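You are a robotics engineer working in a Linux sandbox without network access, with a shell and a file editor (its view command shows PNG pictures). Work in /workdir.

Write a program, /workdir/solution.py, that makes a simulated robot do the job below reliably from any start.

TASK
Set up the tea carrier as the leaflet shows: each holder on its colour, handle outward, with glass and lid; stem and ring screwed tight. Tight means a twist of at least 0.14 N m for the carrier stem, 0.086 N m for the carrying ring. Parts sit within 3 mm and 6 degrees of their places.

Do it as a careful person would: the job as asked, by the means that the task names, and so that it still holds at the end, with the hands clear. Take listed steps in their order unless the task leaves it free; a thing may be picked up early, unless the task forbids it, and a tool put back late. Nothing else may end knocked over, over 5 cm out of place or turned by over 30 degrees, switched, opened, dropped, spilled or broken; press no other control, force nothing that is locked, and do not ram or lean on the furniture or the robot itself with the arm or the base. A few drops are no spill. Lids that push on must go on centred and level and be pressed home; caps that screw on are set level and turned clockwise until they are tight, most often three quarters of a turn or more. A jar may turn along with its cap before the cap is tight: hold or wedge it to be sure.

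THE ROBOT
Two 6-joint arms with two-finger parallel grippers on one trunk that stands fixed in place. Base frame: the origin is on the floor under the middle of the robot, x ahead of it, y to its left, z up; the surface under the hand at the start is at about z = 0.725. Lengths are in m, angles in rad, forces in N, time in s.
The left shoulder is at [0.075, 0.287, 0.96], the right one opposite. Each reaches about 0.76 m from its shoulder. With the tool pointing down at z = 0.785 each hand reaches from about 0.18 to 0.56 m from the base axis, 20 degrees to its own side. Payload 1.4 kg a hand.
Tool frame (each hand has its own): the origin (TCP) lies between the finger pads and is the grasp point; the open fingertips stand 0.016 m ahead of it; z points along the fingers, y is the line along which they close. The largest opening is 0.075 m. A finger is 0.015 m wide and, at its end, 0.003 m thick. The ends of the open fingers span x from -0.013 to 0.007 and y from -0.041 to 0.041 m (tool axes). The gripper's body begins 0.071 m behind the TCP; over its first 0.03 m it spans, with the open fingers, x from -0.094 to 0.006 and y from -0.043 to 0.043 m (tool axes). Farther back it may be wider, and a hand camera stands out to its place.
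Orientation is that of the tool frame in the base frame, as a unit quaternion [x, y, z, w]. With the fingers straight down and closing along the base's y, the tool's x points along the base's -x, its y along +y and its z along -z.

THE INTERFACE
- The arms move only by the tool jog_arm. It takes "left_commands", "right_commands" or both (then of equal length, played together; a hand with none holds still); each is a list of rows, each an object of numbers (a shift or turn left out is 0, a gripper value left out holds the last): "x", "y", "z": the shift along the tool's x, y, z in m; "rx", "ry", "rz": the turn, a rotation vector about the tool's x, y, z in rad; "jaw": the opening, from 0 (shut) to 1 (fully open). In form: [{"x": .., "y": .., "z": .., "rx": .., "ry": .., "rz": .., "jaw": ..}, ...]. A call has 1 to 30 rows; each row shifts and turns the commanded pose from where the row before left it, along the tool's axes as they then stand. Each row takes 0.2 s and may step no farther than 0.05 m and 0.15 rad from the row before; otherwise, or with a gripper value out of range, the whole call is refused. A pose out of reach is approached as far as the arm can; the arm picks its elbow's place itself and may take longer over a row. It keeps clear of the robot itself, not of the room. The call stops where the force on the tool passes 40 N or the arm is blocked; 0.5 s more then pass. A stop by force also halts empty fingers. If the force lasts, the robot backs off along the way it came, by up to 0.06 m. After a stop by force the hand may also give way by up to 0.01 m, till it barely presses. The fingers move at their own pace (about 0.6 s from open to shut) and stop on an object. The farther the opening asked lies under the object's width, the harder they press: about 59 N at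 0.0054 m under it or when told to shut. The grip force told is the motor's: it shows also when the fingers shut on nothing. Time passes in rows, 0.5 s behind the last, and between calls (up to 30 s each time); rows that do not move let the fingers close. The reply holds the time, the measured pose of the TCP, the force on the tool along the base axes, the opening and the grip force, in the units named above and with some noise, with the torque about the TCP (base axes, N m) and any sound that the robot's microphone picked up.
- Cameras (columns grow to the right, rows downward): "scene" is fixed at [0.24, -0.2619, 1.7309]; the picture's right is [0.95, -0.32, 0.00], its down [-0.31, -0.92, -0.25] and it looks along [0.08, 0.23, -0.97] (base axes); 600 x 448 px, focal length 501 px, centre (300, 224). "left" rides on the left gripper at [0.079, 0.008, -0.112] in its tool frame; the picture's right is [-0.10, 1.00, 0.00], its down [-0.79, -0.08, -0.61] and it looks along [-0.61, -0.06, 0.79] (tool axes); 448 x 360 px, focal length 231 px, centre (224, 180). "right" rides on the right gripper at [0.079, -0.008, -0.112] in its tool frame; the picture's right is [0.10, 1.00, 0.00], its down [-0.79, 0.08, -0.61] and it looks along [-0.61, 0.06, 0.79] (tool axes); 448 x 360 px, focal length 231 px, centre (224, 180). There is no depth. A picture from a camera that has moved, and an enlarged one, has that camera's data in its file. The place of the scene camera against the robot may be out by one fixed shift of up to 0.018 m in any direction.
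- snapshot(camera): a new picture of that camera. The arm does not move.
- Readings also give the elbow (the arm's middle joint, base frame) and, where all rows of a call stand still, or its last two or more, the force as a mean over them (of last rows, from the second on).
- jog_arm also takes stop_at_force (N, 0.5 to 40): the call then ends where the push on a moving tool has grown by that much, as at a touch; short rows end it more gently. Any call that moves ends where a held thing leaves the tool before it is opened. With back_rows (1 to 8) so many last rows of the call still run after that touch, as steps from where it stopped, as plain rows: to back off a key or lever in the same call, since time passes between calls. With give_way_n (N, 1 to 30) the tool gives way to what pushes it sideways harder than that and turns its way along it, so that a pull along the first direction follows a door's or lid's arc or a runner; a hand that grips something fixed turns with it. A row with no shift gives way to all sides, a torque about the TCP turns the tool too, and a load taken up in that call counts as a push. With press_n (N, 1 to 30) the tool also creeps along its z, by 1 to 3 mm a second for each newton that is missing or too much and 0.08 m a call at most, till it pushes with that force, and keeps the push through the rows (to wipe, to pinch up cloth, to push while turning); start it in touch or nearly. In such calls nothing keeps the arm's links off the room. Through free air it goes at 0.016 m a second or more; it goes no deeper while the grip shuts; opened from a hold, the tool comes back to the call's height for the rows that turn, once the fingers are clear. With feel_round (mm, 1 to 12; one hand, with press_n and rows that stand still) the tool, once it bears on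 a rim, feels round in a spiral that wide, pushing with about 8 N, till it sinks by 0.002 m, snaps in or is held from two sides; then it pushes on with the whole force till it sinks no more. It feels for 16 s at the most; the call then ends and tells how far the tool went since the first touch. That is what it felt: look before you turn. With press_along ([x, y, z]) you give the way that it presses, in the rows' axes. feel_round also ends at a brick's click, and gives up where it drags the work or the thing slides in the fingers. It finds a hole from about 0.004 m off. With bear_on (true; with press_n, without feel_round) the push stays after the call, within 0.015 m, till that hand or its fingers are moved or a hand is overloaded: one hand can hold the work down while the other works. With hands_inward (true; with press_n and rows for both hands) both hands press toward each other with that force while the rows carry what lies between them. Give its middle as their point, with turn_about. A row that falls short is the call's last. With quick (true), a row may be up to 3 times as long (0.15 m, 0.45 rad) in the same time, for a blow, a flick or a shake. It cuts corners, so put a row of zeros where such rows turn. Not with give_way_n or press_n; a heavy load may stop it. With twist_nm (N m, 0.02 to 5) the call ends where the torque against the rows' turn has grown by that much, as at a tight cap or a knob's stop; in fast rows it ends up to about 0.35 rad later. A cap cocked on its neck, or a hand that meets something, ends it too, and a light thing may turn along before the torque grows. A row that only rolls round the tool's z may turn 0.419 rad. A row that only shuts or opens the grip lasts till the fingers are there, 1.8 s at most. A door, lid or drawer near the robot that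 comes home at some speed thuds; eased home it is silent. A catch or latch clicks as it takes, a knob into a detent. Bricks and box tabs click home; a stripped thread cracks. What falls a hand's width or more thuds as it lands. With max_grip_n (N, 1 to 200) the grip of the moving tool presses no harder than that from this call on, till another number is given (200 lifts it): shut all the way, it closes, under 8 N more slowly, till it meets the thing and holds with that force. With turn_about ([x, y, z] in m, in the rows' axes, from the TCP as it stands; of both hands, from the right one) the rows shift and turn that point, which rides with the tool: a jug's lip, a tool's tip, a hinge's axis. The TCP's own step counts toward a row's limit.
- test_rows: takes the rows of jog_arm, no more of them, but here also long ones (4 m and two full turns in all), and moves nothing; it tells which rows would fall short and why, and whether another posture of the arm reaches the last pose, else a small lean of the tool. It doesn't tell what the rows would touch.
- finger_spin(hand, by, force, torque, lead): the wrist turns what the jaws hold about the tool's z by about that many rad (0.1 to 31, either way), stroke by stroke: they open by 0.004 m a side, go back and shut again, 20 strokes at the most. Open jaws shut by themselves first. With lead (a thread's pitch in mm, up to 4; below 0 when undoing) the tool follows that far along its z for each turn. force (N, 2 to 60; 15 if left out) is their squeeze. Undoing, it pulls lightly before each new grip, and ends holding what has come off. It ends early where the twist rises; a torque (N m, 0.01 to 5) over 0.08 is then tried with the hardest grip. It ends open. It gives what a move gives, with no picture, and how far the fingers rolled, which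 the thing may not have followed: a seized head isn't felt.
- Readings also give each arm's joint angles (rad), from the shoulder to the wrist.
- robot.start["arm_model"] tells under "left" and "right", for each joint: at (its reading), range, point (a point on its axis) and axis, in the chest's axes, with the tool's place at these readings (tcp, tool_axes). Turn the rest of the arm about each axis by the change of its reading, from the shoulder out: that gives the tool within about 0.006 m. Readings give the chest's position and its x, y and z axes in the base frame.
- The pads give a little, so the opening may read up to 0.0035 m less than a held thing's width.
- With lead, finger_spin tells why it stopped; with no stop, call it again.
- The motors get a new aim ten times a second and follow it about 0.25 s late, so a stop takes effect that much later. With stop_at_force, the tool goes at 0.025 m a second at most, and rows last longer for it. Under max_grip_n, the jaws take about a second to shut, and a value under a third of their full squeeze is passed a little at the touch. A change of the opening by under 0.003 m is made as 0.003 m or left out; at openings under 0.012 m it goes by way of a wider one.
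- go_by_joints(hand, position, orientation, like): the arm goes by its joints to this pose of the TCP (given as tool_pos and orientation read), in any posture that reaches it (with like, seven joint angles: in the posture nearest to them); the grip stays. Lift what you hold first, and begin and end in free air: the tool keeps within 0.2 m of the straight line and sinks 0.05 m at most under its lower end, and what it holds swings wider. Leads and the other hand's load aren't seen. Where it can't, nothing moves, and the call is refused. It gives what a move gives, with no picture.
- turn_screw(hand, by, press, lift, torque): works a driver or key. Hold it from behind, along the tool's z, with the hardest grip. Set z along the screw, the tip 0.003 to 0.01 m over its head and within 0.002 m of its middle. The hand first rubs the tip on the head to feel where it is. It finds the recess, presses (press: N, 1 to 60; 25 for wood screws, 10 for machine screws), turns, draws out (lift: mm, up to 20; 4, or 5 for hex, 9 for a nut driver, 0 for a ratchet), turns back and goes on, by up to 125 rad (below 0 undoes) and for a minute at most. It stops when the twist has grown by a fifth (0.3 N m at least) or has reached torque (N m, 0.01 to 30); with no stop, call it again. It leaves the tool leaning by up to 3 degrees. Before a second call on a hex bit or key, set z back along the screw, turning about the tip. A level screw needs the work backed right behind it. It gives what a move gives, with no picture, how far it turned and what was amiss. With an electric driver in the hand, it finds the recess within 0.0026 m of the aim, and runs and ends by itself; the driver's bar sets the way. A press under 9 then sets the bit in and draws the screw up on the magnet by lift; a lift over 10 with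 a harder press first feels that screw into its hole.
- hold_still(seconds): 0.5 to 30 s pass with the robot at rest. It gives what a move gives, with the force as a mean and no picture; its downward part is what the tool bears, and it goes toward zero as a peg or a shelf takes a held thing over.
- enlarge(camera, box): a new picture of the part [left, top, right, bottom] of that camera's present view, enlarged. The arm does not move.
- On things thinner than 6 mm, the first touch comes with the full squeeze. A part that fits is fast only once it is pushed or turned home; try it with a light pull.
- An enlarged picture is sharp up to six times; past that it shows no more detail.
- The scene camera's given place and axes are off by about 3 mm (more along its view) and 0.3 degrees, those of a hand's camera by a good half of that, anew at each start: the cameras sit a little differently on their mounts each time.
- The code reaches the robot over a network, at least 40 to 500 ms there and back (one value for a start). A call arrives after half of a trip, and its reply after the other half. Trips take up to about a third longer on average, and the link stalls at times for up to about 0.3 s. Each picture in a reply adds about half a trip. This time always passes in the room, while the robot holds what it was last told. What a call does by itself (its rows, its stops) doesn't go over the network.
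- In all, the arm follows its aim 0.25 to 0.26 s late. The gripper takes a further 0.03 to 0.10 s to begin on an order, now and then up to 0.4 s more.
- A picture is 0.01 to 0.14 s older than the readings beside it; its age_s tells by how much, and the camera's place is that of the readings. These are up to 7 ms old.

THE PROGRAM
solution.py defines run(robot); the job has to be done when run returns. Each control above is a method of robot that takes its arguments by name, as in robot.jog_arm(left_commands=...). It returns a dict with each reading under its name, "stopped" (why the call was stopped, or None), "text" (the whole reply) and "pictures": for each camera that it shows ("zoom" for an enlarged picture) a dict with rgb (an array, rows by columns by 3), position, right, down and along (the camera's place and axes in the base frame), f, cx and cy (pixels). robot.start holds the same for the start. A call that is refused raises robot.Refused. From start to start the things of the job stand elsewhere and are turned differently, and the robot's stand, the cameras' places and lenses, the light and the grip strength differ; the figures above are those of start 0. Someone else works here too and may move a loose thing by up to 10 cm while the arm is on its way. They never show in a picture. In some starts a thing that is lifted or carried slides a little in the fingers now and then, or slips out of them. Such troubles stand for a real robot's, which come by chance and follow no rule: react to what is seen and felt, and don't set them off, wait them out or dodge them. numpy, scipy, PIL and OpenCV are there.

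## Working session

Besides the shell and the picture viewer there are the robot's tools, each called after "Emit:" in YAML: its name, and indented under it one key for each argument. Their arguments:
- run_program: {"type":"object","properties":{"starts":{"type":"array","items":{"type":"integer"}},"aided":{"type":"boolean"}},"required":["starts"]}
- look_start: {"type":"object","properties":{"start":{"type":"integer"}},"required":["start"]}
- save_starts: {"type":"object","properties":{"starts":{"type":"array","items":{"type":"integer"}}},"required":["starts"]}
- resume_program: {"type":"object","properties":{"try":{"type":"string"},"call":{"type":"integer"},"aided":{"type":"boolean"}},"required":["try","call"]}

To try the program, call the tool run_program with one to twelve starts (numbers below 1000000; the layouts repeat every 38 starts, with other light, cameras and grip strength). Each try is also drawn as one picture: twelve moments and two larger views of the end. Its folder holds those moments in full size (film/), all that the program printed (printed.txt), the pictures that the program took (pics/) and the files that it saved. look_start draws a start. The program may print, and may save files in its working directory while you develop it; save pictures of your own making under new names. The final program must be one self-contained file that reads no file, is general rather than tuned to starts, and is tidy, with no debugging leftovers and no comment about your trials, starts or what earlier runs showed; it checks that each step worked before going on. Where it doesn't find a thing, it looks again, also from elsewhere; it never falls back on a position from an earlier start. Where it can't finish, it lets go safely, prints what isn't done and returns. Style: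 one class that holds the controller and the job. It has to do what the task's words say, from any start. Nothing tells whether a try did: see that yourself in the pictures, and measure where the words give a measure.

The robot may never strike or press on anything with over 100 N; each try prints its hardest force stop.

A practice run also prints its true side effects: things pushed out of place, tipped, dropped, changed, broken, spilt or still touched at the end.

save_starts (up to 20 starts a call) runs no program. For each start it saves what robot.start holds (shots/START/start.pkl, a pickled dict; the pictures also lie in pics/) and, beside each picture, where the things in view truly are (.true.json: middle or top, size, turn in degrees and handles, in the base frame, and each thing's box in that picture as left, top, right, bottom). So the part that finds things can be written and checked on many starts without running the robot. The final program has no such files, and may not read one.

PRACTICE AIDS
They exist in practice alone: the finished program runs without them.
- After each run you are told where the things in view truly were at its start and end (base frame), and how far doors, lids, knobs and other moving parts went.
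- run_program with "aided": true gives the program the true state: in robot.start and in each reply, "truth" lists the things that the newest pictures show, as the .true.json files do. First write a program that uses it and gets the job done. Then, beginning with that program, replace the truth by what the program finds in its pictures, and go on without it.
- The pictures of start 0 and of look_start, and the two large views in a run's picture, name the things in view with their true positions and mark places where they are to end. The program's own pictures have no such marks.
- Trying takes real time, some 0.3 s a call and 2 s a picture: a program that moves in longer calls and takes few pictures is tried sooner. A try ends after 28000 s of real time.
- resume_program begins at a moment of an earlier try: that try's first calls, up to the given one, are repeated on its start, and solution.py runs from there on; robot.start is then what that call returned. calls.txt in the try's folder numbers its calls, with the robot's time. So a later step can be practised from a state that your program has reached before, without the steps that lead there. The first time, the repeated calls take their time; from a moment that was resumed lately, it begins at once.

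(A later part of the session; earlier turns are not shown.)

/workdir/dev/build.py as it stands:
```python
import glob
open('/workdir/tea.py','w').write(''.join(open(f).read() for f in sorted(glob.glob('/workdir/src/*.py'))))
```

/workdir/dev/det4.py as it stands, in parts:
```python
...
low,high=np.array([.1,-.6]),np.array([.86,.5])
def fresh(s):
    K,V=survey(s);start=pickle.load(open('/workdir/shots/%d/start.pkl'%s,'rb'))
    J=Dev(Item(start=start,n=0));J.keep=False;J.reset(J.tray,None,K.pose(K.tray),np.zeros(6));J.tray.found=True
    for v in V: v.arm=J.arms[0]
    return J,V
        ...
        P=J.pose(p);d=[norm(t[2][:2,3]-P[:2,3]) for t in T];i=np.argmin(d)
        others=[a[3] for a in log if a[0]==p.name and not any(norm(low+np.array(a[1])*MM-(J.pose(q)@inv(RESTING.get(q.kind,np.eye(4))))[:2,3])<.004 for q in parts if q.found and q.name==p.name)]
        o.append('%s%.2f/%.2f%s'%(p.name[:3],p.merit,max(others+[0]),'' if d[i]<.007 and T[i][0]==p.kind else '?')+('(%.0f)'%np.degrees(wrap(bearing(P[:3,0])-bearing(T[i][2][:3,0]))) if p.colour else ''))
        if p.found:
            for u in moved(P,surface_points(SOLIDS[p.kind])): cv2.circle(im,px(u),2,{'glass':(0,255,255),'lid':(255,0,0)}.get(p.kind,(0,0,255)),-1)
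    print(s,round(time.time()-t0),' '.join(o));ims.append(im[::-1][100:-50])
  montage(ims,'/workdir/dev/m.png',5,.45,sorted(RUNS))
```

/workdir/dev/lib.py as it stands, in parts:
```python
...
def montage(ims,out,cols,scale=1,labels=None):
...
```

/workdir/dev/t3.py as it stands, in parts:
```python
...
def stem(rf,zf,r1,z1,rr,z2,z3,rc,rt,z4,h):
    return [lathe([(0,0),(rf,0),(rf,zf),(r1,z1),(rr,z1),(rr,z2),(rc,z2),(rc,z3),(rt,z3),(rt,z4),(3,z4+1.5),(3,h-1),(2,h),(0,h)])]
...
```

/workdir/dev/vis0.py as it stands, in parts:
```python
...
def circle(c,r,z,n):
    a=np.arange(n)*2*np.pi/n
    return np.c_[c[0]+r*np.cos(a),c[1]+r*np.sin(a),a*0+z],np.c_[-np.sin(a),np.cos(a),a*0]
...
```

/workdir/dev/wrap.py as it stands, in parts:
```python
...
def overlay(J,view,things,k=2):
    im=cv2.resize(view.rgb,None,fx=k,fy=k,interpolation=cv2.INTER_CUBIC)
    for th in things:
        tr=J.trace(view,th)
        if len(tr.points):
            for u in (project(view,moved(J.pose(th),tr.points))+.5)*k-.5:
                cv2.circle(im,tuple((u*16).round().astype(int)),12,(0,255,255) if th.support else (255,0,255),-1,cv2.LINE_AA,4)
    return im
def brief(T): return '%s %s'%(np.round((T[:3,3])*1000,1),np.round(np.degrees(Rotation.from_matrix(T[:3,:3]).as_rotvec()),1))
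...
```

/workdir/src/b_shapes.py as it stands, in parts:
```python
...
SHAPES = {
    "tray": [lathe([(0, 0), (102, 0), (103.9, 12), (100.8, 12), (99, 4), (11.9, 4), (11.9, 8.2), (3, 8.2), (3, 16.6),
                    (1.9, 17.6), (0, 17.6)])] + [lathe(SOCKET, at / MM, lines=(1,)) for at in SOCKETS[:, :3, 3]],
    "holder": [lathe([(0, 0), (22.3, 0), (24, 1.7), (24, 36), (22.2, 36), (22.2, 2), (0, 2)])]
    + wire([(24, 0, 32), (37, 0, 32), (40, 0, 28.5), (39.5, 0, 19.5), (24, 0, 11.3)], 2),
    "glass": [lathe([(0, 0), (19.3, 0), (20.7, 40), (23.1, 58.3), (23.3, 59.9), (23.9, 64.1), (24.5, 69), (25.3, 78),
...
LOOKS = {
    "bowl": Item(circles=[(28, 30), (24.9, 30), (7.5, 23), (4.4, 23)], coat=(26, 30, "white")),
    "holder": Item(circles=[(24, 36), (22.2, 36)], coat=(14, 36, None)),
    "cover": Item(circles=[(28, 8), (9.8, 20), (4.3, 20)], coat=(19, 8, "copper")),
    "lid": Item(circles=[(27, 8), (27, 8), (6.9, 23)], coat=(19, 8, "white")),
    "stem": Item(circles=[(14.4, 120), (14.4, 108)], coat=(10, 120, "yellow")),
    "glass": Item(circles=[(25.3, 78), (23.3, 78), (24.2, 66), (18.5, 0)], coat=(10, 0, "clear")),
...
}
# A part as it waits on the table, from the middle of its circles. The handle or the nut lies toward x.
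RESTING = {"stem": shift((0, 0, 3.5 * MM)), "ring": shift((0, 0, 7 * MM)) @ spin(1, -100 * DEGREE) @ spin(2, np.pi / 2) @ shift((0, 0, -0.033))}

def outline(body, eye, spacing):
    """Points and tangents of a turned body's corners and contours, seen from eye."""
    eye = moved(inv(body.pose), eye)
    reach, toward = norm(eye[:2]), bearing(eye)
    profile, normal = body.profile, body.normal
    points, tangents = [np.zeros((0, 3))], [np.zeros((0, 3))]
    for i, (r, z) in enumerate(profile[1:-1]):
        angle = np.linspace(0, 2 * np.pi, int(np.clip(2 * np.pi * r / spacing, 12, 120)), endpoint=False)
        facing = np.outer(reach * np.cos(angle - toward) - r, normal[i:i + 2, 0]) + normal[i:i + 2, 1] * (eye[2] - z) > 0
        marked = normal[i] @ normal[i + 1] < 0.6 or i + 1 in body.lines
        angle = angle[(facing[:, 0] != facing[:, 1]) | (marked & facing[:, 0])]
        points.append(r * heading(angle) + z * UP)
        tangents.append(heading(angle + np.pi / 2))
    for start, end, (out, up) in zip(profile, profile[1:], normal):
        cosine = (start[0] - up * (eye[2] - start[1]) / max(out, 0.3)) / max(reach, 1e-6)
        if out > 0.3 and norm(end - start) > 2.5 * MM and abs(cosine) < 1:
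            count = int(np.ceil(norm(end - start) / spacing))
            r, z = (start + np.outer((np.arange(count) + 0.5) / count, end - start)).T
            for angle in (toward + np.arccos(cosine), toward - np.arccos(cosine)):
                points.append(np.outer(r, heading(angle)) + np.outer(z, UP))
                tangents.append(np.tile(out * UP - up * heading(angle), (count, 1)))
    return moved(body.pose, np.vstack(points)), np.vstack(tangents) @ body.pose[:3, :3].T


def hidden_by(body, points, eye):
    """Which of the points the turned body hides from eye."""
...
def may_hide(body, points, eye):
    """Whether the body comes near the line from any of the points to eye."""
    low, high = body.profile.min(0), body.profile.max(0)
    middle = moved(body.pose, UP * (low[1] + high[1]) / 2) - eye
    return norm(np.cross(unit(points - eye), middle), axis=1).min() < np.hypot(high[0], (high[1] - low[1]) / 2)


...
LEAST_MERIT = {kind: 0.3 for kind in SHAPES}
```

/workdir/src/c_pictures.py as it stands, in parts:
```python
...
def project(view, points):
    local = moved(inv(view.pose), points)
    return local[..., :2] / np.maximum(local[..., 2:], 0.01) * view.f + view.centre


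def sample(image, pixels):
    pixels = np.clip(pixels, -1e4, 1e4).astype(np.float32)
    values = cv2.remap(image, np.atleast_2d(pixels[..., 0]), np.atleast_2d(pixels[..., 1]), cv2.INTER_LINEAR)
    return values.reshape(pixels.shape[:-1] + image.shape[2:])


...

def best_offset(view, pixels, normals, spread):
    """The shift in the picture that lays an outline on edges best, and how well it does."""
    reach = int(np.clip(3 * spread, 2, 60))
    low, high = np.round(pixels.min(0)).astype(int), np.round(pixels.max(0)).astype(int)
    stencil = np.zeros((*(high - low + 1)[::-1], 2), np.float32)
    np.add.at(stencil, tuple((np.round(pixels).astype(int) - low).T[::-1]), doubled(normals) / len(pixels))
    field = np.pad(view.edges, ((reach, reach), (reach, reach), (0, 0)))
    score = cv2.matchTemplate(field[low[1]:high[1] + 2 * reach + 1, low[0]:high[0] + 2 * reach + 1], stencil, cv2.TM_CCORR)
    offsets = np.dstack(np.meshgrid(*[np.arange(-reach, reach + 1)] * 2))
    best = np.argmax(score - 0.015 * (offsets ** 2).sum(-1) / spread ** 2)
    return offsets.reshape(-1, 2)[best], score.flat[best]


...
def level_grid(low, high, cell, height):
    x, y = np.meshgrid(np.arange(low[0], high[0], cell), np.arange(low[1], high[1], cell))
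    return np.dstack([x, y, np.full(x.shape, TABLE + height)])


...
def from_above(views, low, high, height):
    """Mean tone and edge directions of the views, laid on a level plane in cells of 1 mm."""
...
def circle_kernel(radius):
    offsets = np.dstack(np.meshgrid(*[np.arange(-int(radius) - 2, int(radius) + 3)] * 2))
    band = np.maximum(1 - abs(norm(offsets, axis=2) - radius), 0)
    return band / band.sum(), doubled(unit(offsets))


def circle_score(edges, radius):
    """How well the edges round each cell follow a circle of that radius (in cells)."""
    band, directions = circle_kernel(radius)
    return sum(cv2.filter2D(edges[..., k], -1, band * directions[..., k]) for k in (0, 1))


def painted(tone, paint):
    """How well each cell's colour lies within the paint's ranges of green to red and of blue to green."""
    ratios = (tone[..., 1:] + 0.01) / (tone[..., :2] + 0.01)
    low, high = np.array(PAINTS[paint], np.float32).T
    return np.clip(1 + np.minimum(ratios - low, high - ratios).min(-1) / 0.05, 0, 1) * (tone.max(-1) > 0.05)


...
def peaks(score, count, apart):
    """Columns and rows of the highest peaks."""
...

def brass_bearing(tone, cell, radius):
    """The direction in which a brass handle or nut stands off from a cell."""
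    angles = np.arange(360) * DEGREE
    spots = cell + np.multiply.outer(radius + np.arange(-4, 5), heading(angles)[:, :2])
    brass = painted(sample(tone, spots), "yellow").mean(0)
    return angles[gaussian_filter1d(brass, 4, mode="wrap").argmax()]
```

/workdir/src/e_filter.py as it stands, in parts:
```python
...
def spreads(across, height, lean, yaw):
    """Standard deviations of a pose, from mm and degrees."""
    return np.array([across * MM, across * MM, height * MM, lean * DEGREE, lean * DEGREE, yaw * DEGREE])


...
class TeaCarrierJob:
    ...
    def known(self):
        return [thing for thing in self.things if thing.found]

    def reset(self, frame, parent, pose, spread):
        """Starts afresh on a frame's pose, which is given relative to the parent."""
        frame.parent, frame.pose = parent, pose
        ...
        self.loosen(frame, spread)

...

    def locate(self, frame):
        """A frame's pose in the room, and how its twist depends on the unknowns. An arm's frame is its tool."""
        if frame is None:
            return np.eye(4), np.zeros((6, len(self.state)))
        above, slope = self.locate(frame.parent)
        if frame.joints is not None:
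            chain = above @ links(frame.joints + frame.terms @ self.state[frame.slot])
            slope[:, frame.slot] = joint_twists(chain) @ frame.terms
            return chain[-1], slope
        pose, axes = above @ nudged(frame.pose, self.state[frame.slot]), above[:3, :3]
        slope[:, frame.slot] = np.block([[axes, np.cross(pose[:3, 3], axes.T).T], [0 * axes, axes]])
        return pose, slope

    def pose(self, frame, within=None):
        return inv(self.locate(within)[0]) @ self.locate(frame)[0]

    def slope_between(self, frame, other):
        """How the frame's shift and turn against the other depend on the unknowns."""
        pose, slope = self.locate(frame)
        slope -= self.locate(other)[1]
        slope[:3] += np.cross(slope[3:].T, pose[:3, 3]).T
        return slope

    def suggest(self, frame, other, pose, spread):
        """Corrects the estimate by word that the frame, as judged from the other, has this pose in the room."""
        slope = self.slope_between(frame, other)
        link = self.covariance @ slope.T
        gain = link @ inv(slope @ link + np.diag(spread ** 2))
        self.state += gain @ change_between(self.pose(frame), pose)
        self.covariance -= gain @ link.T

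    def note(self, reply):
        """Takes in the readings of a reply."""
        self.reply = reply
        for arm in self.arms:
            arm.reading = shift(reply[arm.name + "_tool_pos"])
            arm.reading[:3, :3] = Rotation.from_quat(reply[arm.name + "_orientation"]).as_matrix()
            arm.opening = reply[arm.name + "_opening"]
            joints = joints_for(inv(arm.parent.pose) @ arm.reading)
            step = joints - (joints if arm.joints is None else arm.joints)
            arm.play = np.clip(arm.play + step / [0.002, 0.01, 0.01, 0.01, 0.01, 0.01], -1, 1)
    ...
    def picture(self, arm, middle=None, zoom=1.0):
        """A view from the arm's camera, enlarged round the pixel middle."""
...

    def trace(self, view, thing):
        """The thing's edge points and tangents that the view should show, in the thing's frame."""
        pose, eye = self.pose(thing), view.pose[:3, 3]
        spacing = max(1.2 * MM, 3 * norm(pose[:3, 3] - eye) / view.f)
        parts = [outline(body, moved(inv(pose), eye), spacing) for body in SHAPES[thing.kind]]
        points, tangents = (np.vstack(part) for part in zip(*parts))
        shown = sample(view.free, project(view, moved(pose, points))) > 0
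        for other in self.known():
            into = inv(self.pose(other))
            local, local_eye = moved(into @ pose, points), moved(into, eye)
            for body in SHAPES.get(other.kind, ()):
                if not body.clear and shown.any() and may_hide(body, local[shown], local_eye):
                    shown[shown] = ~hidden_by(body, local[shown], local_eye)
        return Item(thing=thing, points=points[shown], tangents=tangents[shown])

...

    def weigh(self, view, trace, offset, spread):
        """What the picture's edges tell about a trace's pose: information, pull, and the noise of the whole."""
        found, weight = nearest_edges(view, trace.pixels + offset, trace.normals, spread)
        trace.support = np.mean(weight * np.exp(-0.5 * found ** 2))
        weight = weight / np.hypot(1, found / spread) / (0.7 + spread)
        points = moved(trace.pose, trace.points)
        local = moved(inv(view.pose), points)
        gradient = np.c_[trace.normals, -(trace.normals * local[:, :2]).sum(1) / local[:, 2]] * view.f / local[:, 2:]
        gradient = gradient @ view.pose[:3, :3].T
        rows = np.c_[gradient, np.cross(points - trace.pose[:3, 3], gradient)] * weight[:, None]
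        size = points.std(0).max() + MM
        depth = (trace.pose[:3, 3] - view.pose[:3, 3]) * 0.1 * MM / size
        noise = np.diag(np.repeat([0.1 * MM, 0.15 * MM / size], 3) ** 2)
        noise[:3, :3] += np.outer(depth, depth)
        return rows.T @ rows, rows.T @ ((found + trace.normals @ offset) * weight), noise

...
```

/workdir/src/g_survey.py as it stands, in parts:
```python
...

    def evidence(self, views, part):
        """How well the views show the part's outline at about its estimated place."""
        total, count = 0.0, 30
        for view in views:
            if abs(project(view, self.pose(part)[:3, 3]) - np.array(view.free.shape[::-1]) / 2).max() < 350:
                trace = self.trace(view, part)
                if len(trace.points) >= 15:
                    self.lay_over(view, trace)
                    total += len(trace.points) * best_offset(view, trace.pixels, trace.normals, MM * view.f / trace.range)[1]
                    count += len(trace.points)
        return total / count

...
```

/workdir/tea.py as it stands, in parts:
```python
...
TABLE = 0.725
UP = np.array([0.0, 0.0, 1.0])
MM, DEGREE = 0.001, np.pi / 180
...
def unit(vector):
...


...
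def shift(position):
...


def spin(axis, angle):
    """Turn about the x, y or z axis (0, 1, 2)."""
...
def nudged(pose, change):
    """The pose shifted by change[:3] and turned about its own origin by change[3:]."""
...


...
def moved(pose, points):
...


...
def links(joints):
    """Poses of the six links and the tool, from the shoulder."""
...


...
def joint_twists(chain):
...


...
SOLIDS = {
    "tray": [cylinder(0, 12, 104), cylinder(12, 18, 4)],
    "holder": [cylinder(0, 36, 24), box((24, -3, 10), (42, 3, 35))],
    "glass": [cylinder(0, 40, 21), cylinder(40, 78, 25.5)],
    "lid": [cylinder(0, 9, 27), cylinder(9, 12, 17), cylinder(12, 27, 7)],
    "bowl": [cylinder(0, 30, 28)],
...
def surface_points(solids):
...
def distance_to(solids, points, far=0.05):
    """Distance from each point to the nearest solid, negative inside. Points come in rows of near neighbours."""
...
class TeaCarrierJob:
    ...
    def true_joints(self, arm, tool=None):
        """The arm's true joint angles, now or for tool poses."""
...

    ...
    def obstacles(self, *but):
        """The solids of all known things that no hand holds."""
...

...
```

View /workdir/dev/m.png

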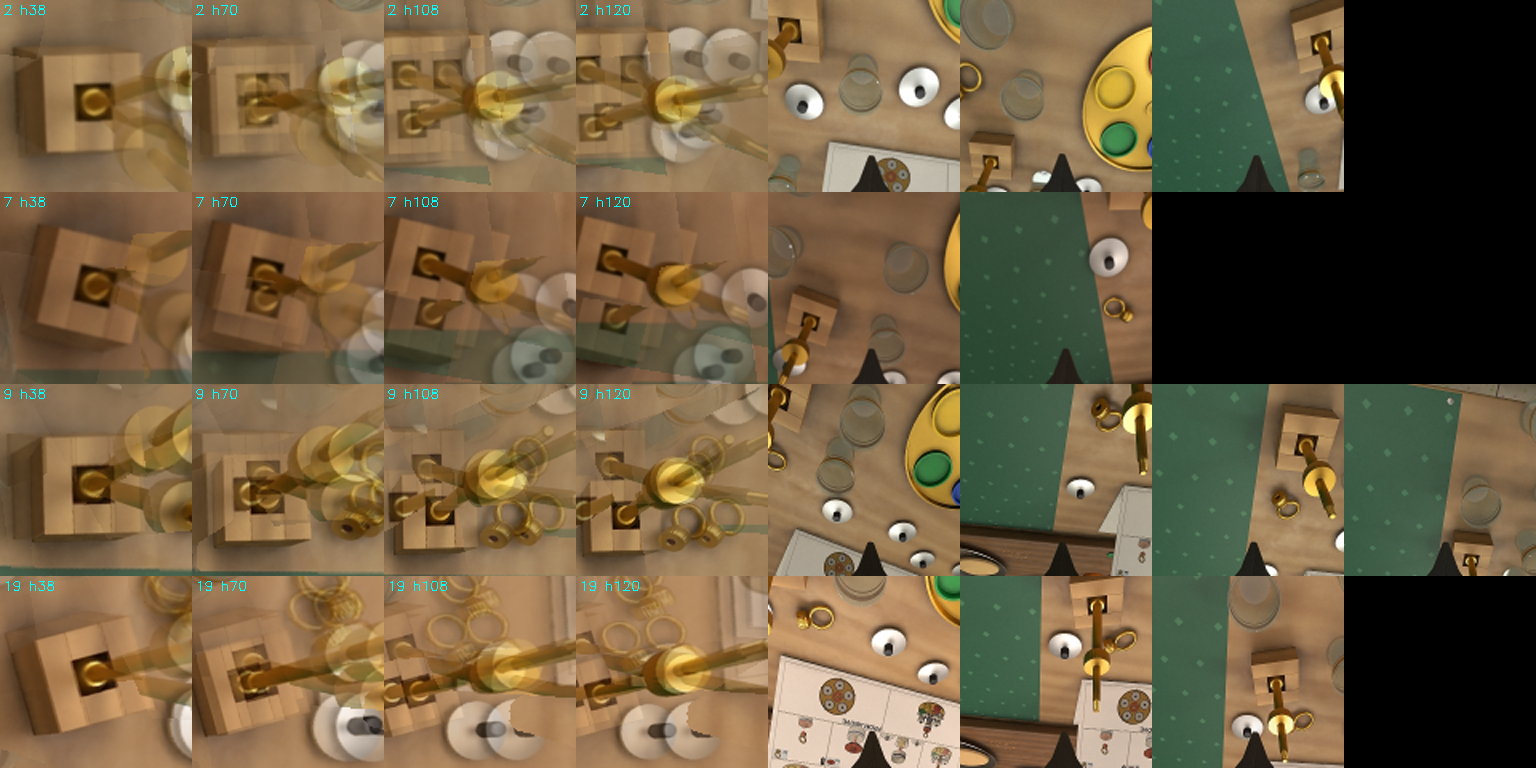

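```bash
cd /workdir; python - <<'E'
import re
def sub(f,a,b):
    s=open(f).read(); assert s.count(a)==1,(f,a,s.count(a)); open(f,'w').write(s.replace(a,b))
s=open('src/e_filter.py').read()
a=s.index('    def locate(self'); b=s.index('    def suggest(self')
s=s[:a]+'''    def pose(self, frame, within=None):
        """A frame's pose in the room or within another frame. An arm's frame is its tool."""
        if frame is None:
            return np.eye(4)
        own = nudged(frame.pose, self.state[frame.slot]) if frame.joints is None else links(self.true_joints(frame))[-1]
        pose = self.pose(frame.parent) @ own
        return pose if within is None else inv(self.pose(within)) @ pose

    def twist_slope(self, frame):
        """How a frame's twist in the room depends on the unknowns."""
        if frame is None:
            return np.zeros((6, len(self.state)))
        above, slope = self.pose(frame.parent), self.twist_slope(frame.parent)
        if frame.joints is None:
            axes = above[:3, :3]
            slope[:, frame.slot] = np.block([[axes, np.cross(self.pose(frame)[:3, 3], axes.T).T], [0 * axes, axes]])
        else:
            slope[:, frame.slot] = joint_twists(above @ links(self.true_joints(frame))) @ frame.terms
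        return slope

    def slope_between(self, frame, other):
        """How the frame's shift and turn against the other depend on the unknowns."""
        slope = self.twist_slope(frame) - self.twist_slope(other)
        slope[:3] += np.cross(slope[3:].T, self.pose(frame)[:3, 3]).T
        return slope

'''+s[b:]
a=s.index('    def trace(self'); b=s.index('    def weigh(self')
s=s[:a]+'''    def screens(self, view, thing):
        """The opaque bodies of other things that may stand between the thing and the camera."""
        eye, corners = view.pose[:3, 3], moved(self.pose(thing), surface_points(SOLIDS[thing.kind]))
        bodies = [Item(**{**vars(body), "pose": pose @ body.pose}) for other in self.known() if other is not thing
                  for pose in [self.pose(other)] for body in SHAPES.get(other.kind, ()) if not body.clear]
        return [body for body in bodies if may_hide(body, corners, eye)]

    def trace(self, view, thing):
        return Item(thing=thing, **vars(edges_in_view(view, thing.kind, self.pose(thing), self.screens(view, thing))))

    def lay_over(self, view, trace):
        """Puts a trace where the present estimate has it in the picture."""
        trace.pose = self.pose(trace.thing)
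        trace.slope = self.slope_between(trace.thing, view.arm.camera)
        trace.range = norm(trace.pose[:3, 3] - view.pose[:3, 3])
        trace.pixels, trace.normals = pixels_of(view, trace, trace.pose)

'''+s[b:]
open('src/e_filter.py','w').write(s)

sub('src/c_pictures.py','def best_offset(','''def edges_in_view(view, kind, pose, screens):
    """Edge points and tangents, in its own frame, that the view should show of a part at this pose."""
    eye = moved(inv(pose), view.pose[:3, 3])
    spacing = max(1.2 * MM, 3 * norm(eye) / view.f)
    points, tangents = (np.vstack(part) for part in zip(*[outline(body, eye, spacing) for body in SHAPES[kind]]))
    placed = moved(pose, points)
    shown = sample(view.free, project(view, placed)) > 0
    for bodies, where, seen_from in ((SHAPES[kind], points, eye), (screens, placed, view.pose[:3, 3])):
        for body in bodies:
            if shown.any() and not body.clear:
                shown[shown] = ~hidden_by(body, where[shown], seen_from)
    return Item(points=points[shown], tangents=tangents[shown])


def pixels_of(view, edges, pose):
    """Pixels and normals of a part's edges."""
    pixels = project(view, moved(pose, edges.points))
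    along = project(view, moved(pose, edges.points + 0.1 * MM * edges.tangents)) - pixels
    return pixels, unit(along)[:, ::-1] * [-1, 1]


def best_offset(''')
s=open('src/c_pictures.py').read()
a=s.index('def brass_bearing(')
open('src/c_pictures.py','w').write(s[:a])

s=open('src/b_shapes.py').read()
a=s.index('# A part as it waits'); b=s.index('def outline(')
s=s[:a]+'''# How a part may rest on the table, from under the middle of its circles: turned, leaning in its block, or lying.
TURNS = spin(2, np.arange(0, 360, 6) * DEGREE)
LEANS = np.array([spin(0, a) @ spin(1, b) for a, b in product(np.linspace(-5, 5, 5) * DEGREE, repeat=2)])
ATTITUDES = {
    "holder": TURNS,
    "stem": shift(0.12 * UP) @ LEANS @ shift(-0.1165 * UP),
    "ring": TURNS[::2] @ shift(7 * MM * UP) @ spin(1, -100 * DEGREE) @ spin(2, np.pi / 2) @ shift(-0.033 * UP),
}


'''+s[b:]
s=s.replace('''np.hypot(high[0], (high[1] - low[1]) / 2)''','''np.hypot(high[0], (high[1] - low[1]) / 2) + 0.01''')
open('src/b_shapes.py','w').write(s)

s=open('src/g_survey.py').read()
a=s.index('    def evidence(self')
s=s[:a]+'''    def evidence(self, views, part, poses):
        """How well the views show the part's outline at each of the poses, which lie close together."""
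        self.reset(part, None, poses[0], np.zeros(6))
        total, count = np.zeros(len(poses)), np.full(len(poses), 30)
        corners = moved(poses[0], surface_points(SOLIDS[part.kind]))
        for view in views:
            if sample(view.free, project(view, corners)).mean() > 0.25:
                screens, scale = self.screens(view, part), view.f / norm(poses[0][:3, 3] - view.pose[:3, 3])
                for k, pose in enumerate(poses):
                    edges = edges_in_view(view, part.kind, pose, screens)
                    if len(edges.points) >= 15:
                        total[k] += len(edges.points) * best_offset(view, *pixels_of(view, edges, pose), MM * scale)[1]
                        count[k] += len(edges.points)
        return total / count

    def recognise(self, views, parts, low, high):
        """Looks for the parts in the views, between two corners on the table, where no other thing stands."""
        levels = {height: from_above(views, low, high, height * MM) for kind in {part.kind for part in parts}
                  for height in {circle[1] for circle in LOOKS[kind].circles}}
        for part in parts:
            part.found = False
        for part in parts:
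            look = LOOKS[part.kind]
            radius, height, paint = look.coat
            coat = cv2.filter2D(painted(levels[height][0], paint or part.colour), -1, circle_kernel(radius)[0])
            score = sum(circle_score(levels[z][1], r) for r, z in look.circles) / len(look.circles) * np.minimum(0.2 + 1.3 * coat, 1)
            taken = distance_to(self.obstacles(), level_grid(low, high, 4 * MM, 5 * MM)) < 0.012
            score[cv2.resize(taken.astype(np.uint8), None, fx=4, fy=4)[:score.shape[0], :score.shape[1]] > 0] = 0
            best = Item(merit=0.0)
            for cell in peaks(score, 4, 12):
                if score[cell[::-1]] > max(0.15, 0.7 * score.max()):
                    poses = shift(np.r_[low + MM * np.array(cell), TABLE]) @ ATTITUDES.get(part.kind, TURNS[:1])
                    merits = (2 * self.evidence(views, part, poses) + score[cell[::-1]]) / 3
                    self.say(part.name, cell, score[cell[::-1]], merits.max()) #DEV
                    if merits.max() > best.merit:
                        best = Item(merit=merits.max(), pose=poses[merits.argmax()])
            part.found, part.merit = best.merit > LEAST_MERIT[part.kind], best.merit
            if part.found:
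                self.reset(part, None, best.pose, spreads(3, 0.3, 0.3, 4) + spreads(0, 2, 3, 0) * (part.kind in ("stem", "ring")))
'''
open('src/g_survey.py','w').write(s)
s=open('dev/det4.py').read()
s=s.replace("(J.pose(q)@inv(RESTING.get(q.kind,np.eye(4))))[:2,3])","moved(J.pose(q),UP*{'stem':.1165,'ring':.033}.get(q.kind,0))[:2])")
open('dev/det4.py','w').write(s)
E
python dev/build.py; cd dev; time python det4.py
```

```text
0 12 bow0.88/0.00? red0.84/0.00(1) yel0.86/0.00(1) gre0.82/0.00(-4) blu0.83/0.00(2) whi0.83/0.00(-1) cov0.59/0.35? lid0.87/0.00 lid0.85/0.00 lid0.83/0.00 lid0.76/0.00 lid0.70/0.00 ste0.63/0.28? gla0.65/0.00 gla0.60/0.00 gla0.60/0.00 gla0.59/0.00 gla0.58/0.00 rin0.70/0.00?
1 13 bow0.88/0.00? red0.84/0.00(1) yel0.85/0.00(-117) gre0.84/0.00(-3) blu0.86/0.00(-2) whi0.83/0.00(1) cov0.81/0.00? lid0.86/0.00 lid0.85/0.00 lid0.84/0.00 lid0.84/0.00 lid0.84/0.00 ste0.48/0.17? gla0.59/0.00 gla0.55/0.00 gla0.55/0.00 gla0.53/0.00 gla0.51/0.00 rin0.50/0.00?
2 13 bow0.68/0.00? red0.67/0.00(2) yel0.79/0.00?(-0) gre0.68/0.00(1) blu0.70/0.00(-0) whi0.74/0.00(-3) cov0.56/0.43? lid0.85/0.00 lid0.81/0.00 lid0.77/0.00 lid0.74/0.00 lid0.69/0.00 ste0.32/0.00? gla0.63/0.43 gla0.60/0.43 gla0.59/0.43 gla0.59/0.43 gla0.51/0.43 rin0.40/0.00?
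7 12 bow0.89/0.00? red0.85/0.00(1) yel0.80/0.00(-3) gre0.84/0.00(-3) blu0.85/0.00(1) whi0.86/0.00(0) cov0.78/0.00? lid0.89/0.00 lid0.88/0.00 lid0.87/0.00 lid0.84/0.00 lid0.78/0.00 ste0.32/0.27? gla0.62/0.00 gla0.61/0.00 gla0.61/0.00 gla0.60/0.00 gla0.60/0.00 rin0.81/0.00?
9 13 bow0.84/0.00? red0.83/0.00(1) yel0.87/0.00(-1) gre0.83/0.00(-2) blu0.85/0.00(1) whi0.83/0.00(-1) cov0.79/0.00? lid0.83/0.58 lid0.76/0.58 lid0.74/0.58 lid0.74/0.58 lid0.65/0.58 ste0.25/0.25? gla0.64/0.00 gla0.62/0.00 gla0.62/0.00 gla0.57/0.00 gla0.56/0.00 rin0.55/0.00?
11 14 bow0.86/0.00? red0.78/0.00(-9) yel0.85/0.51(1) gre0.77/0.00(-10) blu0.87/0.00(-3) whi0.83/0.00(-81) cov0.74/0.00? lid0.85/0.46 lid0.82/0.46 lid0.73/0.46 lid0.70/0.46 lid0.63/0.46? ste0.59/0.26? gla0.64/0.42 gla0.57/0.42 gla0.57/0.42 gla0.54/0.42 gla0.45/0.42 rin0.46/0.00?
12 14 bow0.87/0.00 red0.85/0.00(-4) yel0.52/0.34(-0) gre0.65/0.00?(-24) blu0.85/0.00(-3) whi0.80/0.00(-3) cov0.72/0.00? lid0.90/0.00 lid0.89/0.00 lid0.89/0.00 lid0.87/0.00 lid0.87/0.00 ste0.58/0.29? gla0.64/0.00 gla0.64/0.00 gla0.63/0.00 gla0.61/0.00 gla0.59/0.00 rin0.76/0.00?
13 14 bow0.89/0.00? red0.86/0.00(-1) yel0.88/0.00(0) gre0.86/0.00(0) blu0.88/0.00(-1) whi0.85/0.00(1) cov0.74/0.00? lid0.88/0.57 lid0.87/0.57 lid0.86/0.57 lid0.82/0.57 lid0.81/0.57 ste0.41/0.16? gla0.66/0.00 gla0.65/0.00 gla0.63/0.00 gla0.61/0.00 gla0.58/0.00 rin0.58/0.00?
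14 14 bow0.90/0.00? red0.86/0.00(1) yel0.85/0.00(-2) gre0.85/0.00(0) blu0.86/0.00(-3) whi0.85/0.51(1) cov0.78/0.00? lid0.85/0.00 lid0.85/0.00 lid0.84/0.00 lid0.84/0.00 lid0.84/0.00 ste0.30/0.29? gla0.70/0.00 gla0.67/0.00 gla0.65/0.00 gla0.65/0.00 gla0.61/0.00 rin0.55/0.36?
19 13 bow0.87/0.00? red0.88/0.00(-2) yel0.88/0.00(-8) gre0.84/0.00(2) blu0.87/0.00(3) whi0.83/0.00(2) cov0.73/0.00? lid0.82/0.51 lid0.81/0.51 lid0.80/0.51 lid0.72/0.51 lid0.63/0.51 ste0.22/0.22? gla0.70/0.00 gla0.67/0.00 gla0.65/0.00 gla0.64/0.00 gla0.63/0.00 rin0.67/0.00?
real	2m13.070s
user	2m15.619s
sys	0m2.107s
```

```bash
cd /workdir/dev; cat > det5.py <<'E'
from det4 import *
ims=[];lab=[]
for s,c in ((2,(165,322)),(9,(806-638,260)),(19,(1472-1276,270))):
    J,V=fresh(s);J.say=print
    p=np.array([.1+c[0]/.42*MM,.5-(100+c[1]/.42)*MM])
    J.recognise(V,[J.stem],p-.06,p+.06)
    print(s,J.stem.merit,brief(J.pose(J.stem)))
    for v in V:
        u=project(v,np.r_[p,TABLE+.08])
        if abs(u-[224,180]).max()<200: ims.append(overlay(J,v,[J.stem]));lab.append(s)
montage(ims,'/workdir/dev/m.png',4,.45,lab)
E
python det5.py
```

```text
stem (64, 52) 0.26033747 0.3439445066766771
stem (1, 85) 0.19432849 0.16272442062841377
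2 0.3439445066766771 [ 491.8 -369.6  728.7] [2.5 2.5 0.1]
stem (63, 59) 0.3104237 0.4664522391608638
stem (16, 23) 0.2971015 0.17338050664724172
stem (31, 46) 0.23562945 0.1693215589577229
stem (75, 33) 0.23524667 0.12583985030651093
9 0.4664522391608638 [ 497.9 -225.1  728.7] [-2.5  2.5 -0.1]
stem (68, 60) 0.26350823 0.4081940501156249
19 0.4081940501156249 [ 584.8 -242.9  728.9] [ 0. -5.  0.]
```

View /workdir/dev/m.png

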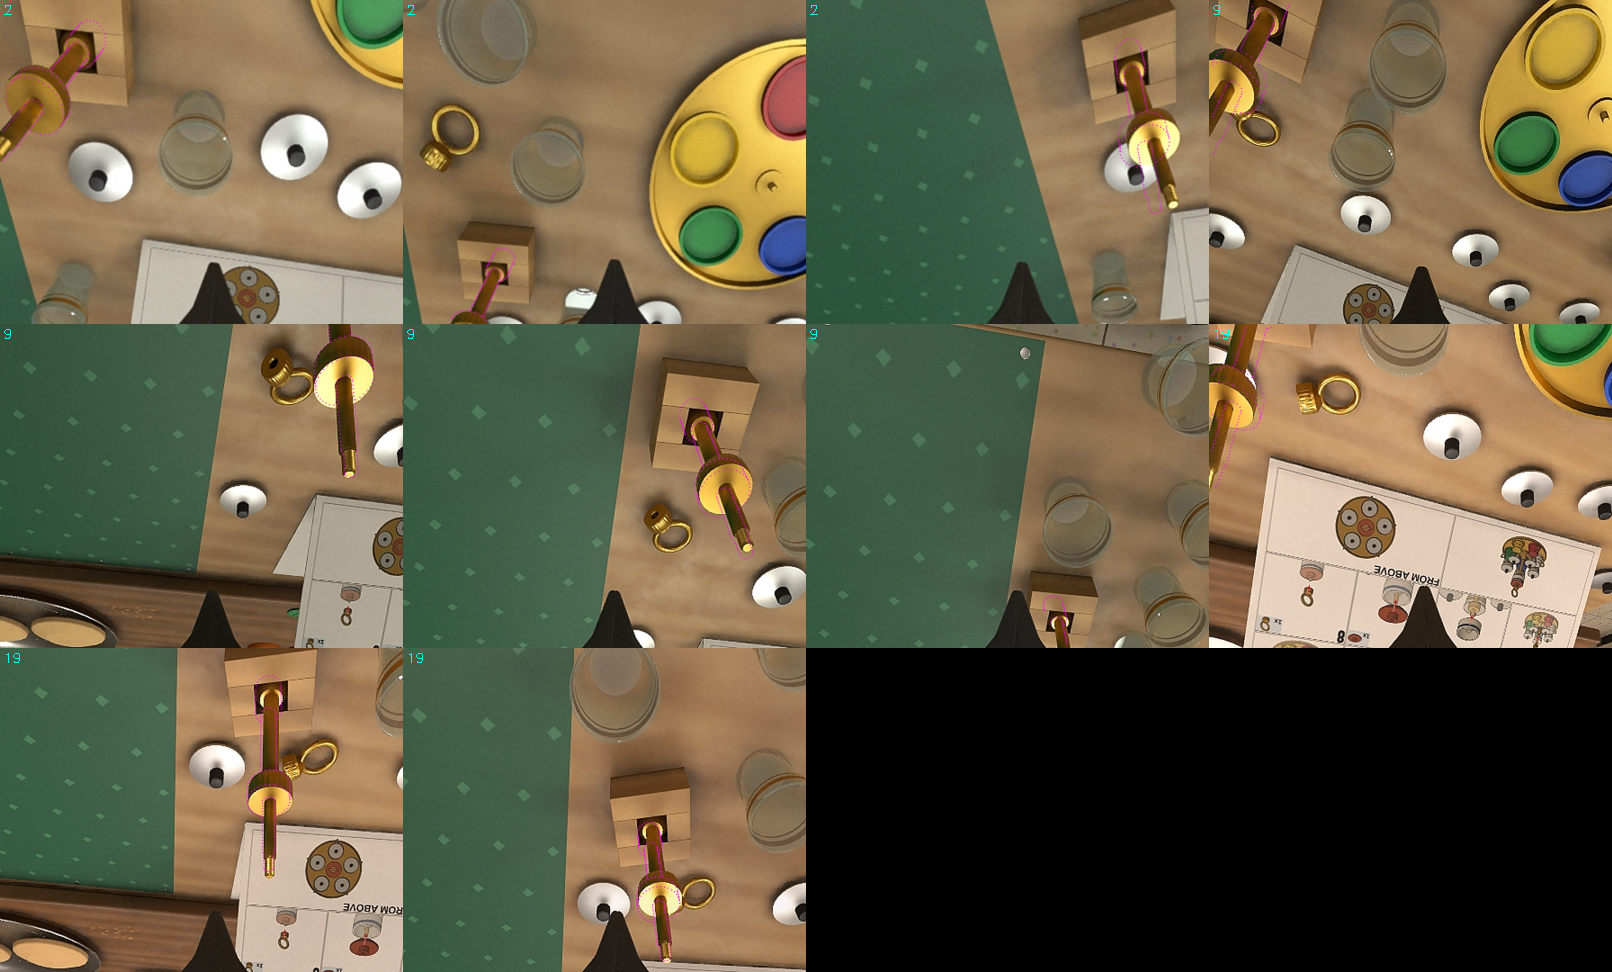

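```bash
cd /workdir; python - <<'E'
def sub(f,a,b):
    s=open(f).read(); assert s.count(a)==1,(f,a,s.count(a)); open(f,'w').write(s.replace(a,b))
sub('src/b_shapes.py','''Item(circles=[(14.4, 120), (14.4, 108)], coat=(10, 120, "yellow"))''','''Item(circles=[(11.5, 36), (9.8, 31)], coat=(5, 36, "yellow"))''')
sub('src/b_shapes.py','shift(0.12 * UP) @ LEANS @ shift(-0.1165 * UP)','shift(0.034 * UP) @ LEANS @ shift(-0.0305 * UP)')
sub('src/g_survey.py','''        return total / count
''','''        best = np.argmax(total - 0.3 * count)
        return poses[best], total[best] / count[best]
''')
sub('src/g_survey.py','''How well the views show the part's outline at each of the poses, which lie close together.''','''The one of several poses close together at which the views show the part best, and how well they do.''')
sub('src/g_survey.py','''                    merits = (2 * self.evidence(views, part, poses) + score[cell[::-1]]) / 3
                    self.say(part.name, cell, score[cell[::-1]], merits.max()) #DEV
                    if merits.max() > best.merit:
                        best = Item(merit=merits.max(), pose=poses[merits.argmax()])
''','''                    pose, shown = self.evidence(views, part, poses)
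                    merit = (2 * shown + score[cell[::-1]]) / 3
                    self.say(part.name, cell, score[cell[::-1]], merit) #DEV
                    if merit > best.merit:
                        best = Item(merit=merit, pose=pose)
''')
sub('dev/det4.py',"'stem':.1165","'stem':.0305")
sub('dev/det4.py',"    print(s,round(","    print([(a[1],round(float(a[2]),2),round(a[3],2)) for a in log if a[0]=='stem'])\n    print(s,round(")
sub('dev/det4.py',"        if p.found:","        if p.kind in('lid','glass','bowl'): o.pop()\n        if p.found:")
E
python dev/build.py; cd dev; time python det4.py
```

```text
[((331, 281), 0.54, np.float64(0.59)), ((449, 899), 0.45, np.float64(0.29))]
0 12 red0.84/0.00(1) yel0.86/0.00(1) gre0.82/0.00(-4) blu0.83/0.00(2) whi0.83/0.00(-1) cov0.59/0.35? ste0.59/0.29? rin0.70/0.00?
[((488, 316), 0.49, np.float64(0.55)), ((588, 352), 0.42, np.float64(0.12))]
1 13 red0.84/0.00(1) yel0.84/0.00(-3) gre0.84/0.00(-3) blu0.86/0.00(-2) whi0.83/0.00(1) cov0.81/0.00? ste0.55/0.12? rin0.50/0.00?
[((394, 228), 0.51, np.float64(0.5))]
2 13 red0.67/0.00(-4) yel0.79/0.00?(-0) gre0.68/0.00(1) blu0.70/0.00(-0) whi0.74/0.00(-3) cov0.56/0.43? ste0.50/0.00? rin0.81/0.00?
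[((338, 246), 0.51, np.float64(0.52)), ((443, 874), 0.49, np.float64(0.33))]
7 13 red0.85/0.00(1) yel0.80/0.00(-3) gre0.84/0.00(-3) blu0.85/0.00(1) whi0.86/0.00(0) cov0.78/0.00? ste0.52/0.33? rin0.81/0.00?
[((398, 379), 0.5, np.float64(0.51)), ((465, 358), 0.36, np.float64(0.21)), ((483, 383), 0.36, np.float64(0.12))]
9 13 red0.83/0.00(1) yel0.87/0.00(-1) gre0.83/0.00(-2) blu0.85/0.00(1) whi0.83/0.00(-1) cov0.79/0.00? ste0.51/0.21? rin0.59/0.00?
[((441, 311), 0.51, np.float64(0.57))]
11 13 red0.78/0.00(-9) yel0.85/0.51(1) gre0.77/0.00(-10) blu0.87/0.00(-3) whi0.82/0.00(-3) cov0.74/0.00? ste0.57/0.00? rin0.45/0.00?
[((316, 336), 0.53, np.float64(0.55)), ((384, 299), 0.43, np.float64(0.28))]
12 12 red0.85/0.00(2) yel0.52/0.34(-0) gre0.65/0.00?(-24) blu0.85/0.00(-3) whi0.80/0.00(-3) cov0.72/0.00? ste0.55/0.28? rin0.76/0.00?
[((372, 267), 0.57, np.float64(0.56)), ((465, 257), 0.42, np.float64(0.13))]
13 13 red0.86/0.00(-1) yel0.88/0.00(0) gre0.86/0.00(0) blu0.88/0.00(-1) whi0.85/0.00(1) cov0.74/0.00? ste0.56/0.13? rin0.58/0.00?
[((390, 243), 0.5, np.float64(0.5)), ((465, 870), 0.44, np.float64(0.34)), ((347, 267), 0.4, np.float64(0.17)), ((490, 867), 0.35, np.float64(0.29))]
14 14 red0.86/0.00(1) yel0.85/0.00(-2) gre0.85/0.00(0) blu0.86/0.00(-3) whi0.85/0.51(1) cov0.78/0.00? ste0.50/0.34? rin0.57/0.39?
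[((469, 356), 0.48, np.float64(0.5))]
19 13 red0.88/0.00(-2) yel0.88/0.00(-2) gre0.84/0.00(2) blu0.87/0.00(3) whi0.83/0.00(2) cov0.73/0.00? ste0.50/0.00? rin0.69/0.00?
real	2m13.487s
user	2m17.301s
sys	0m1.732s
```

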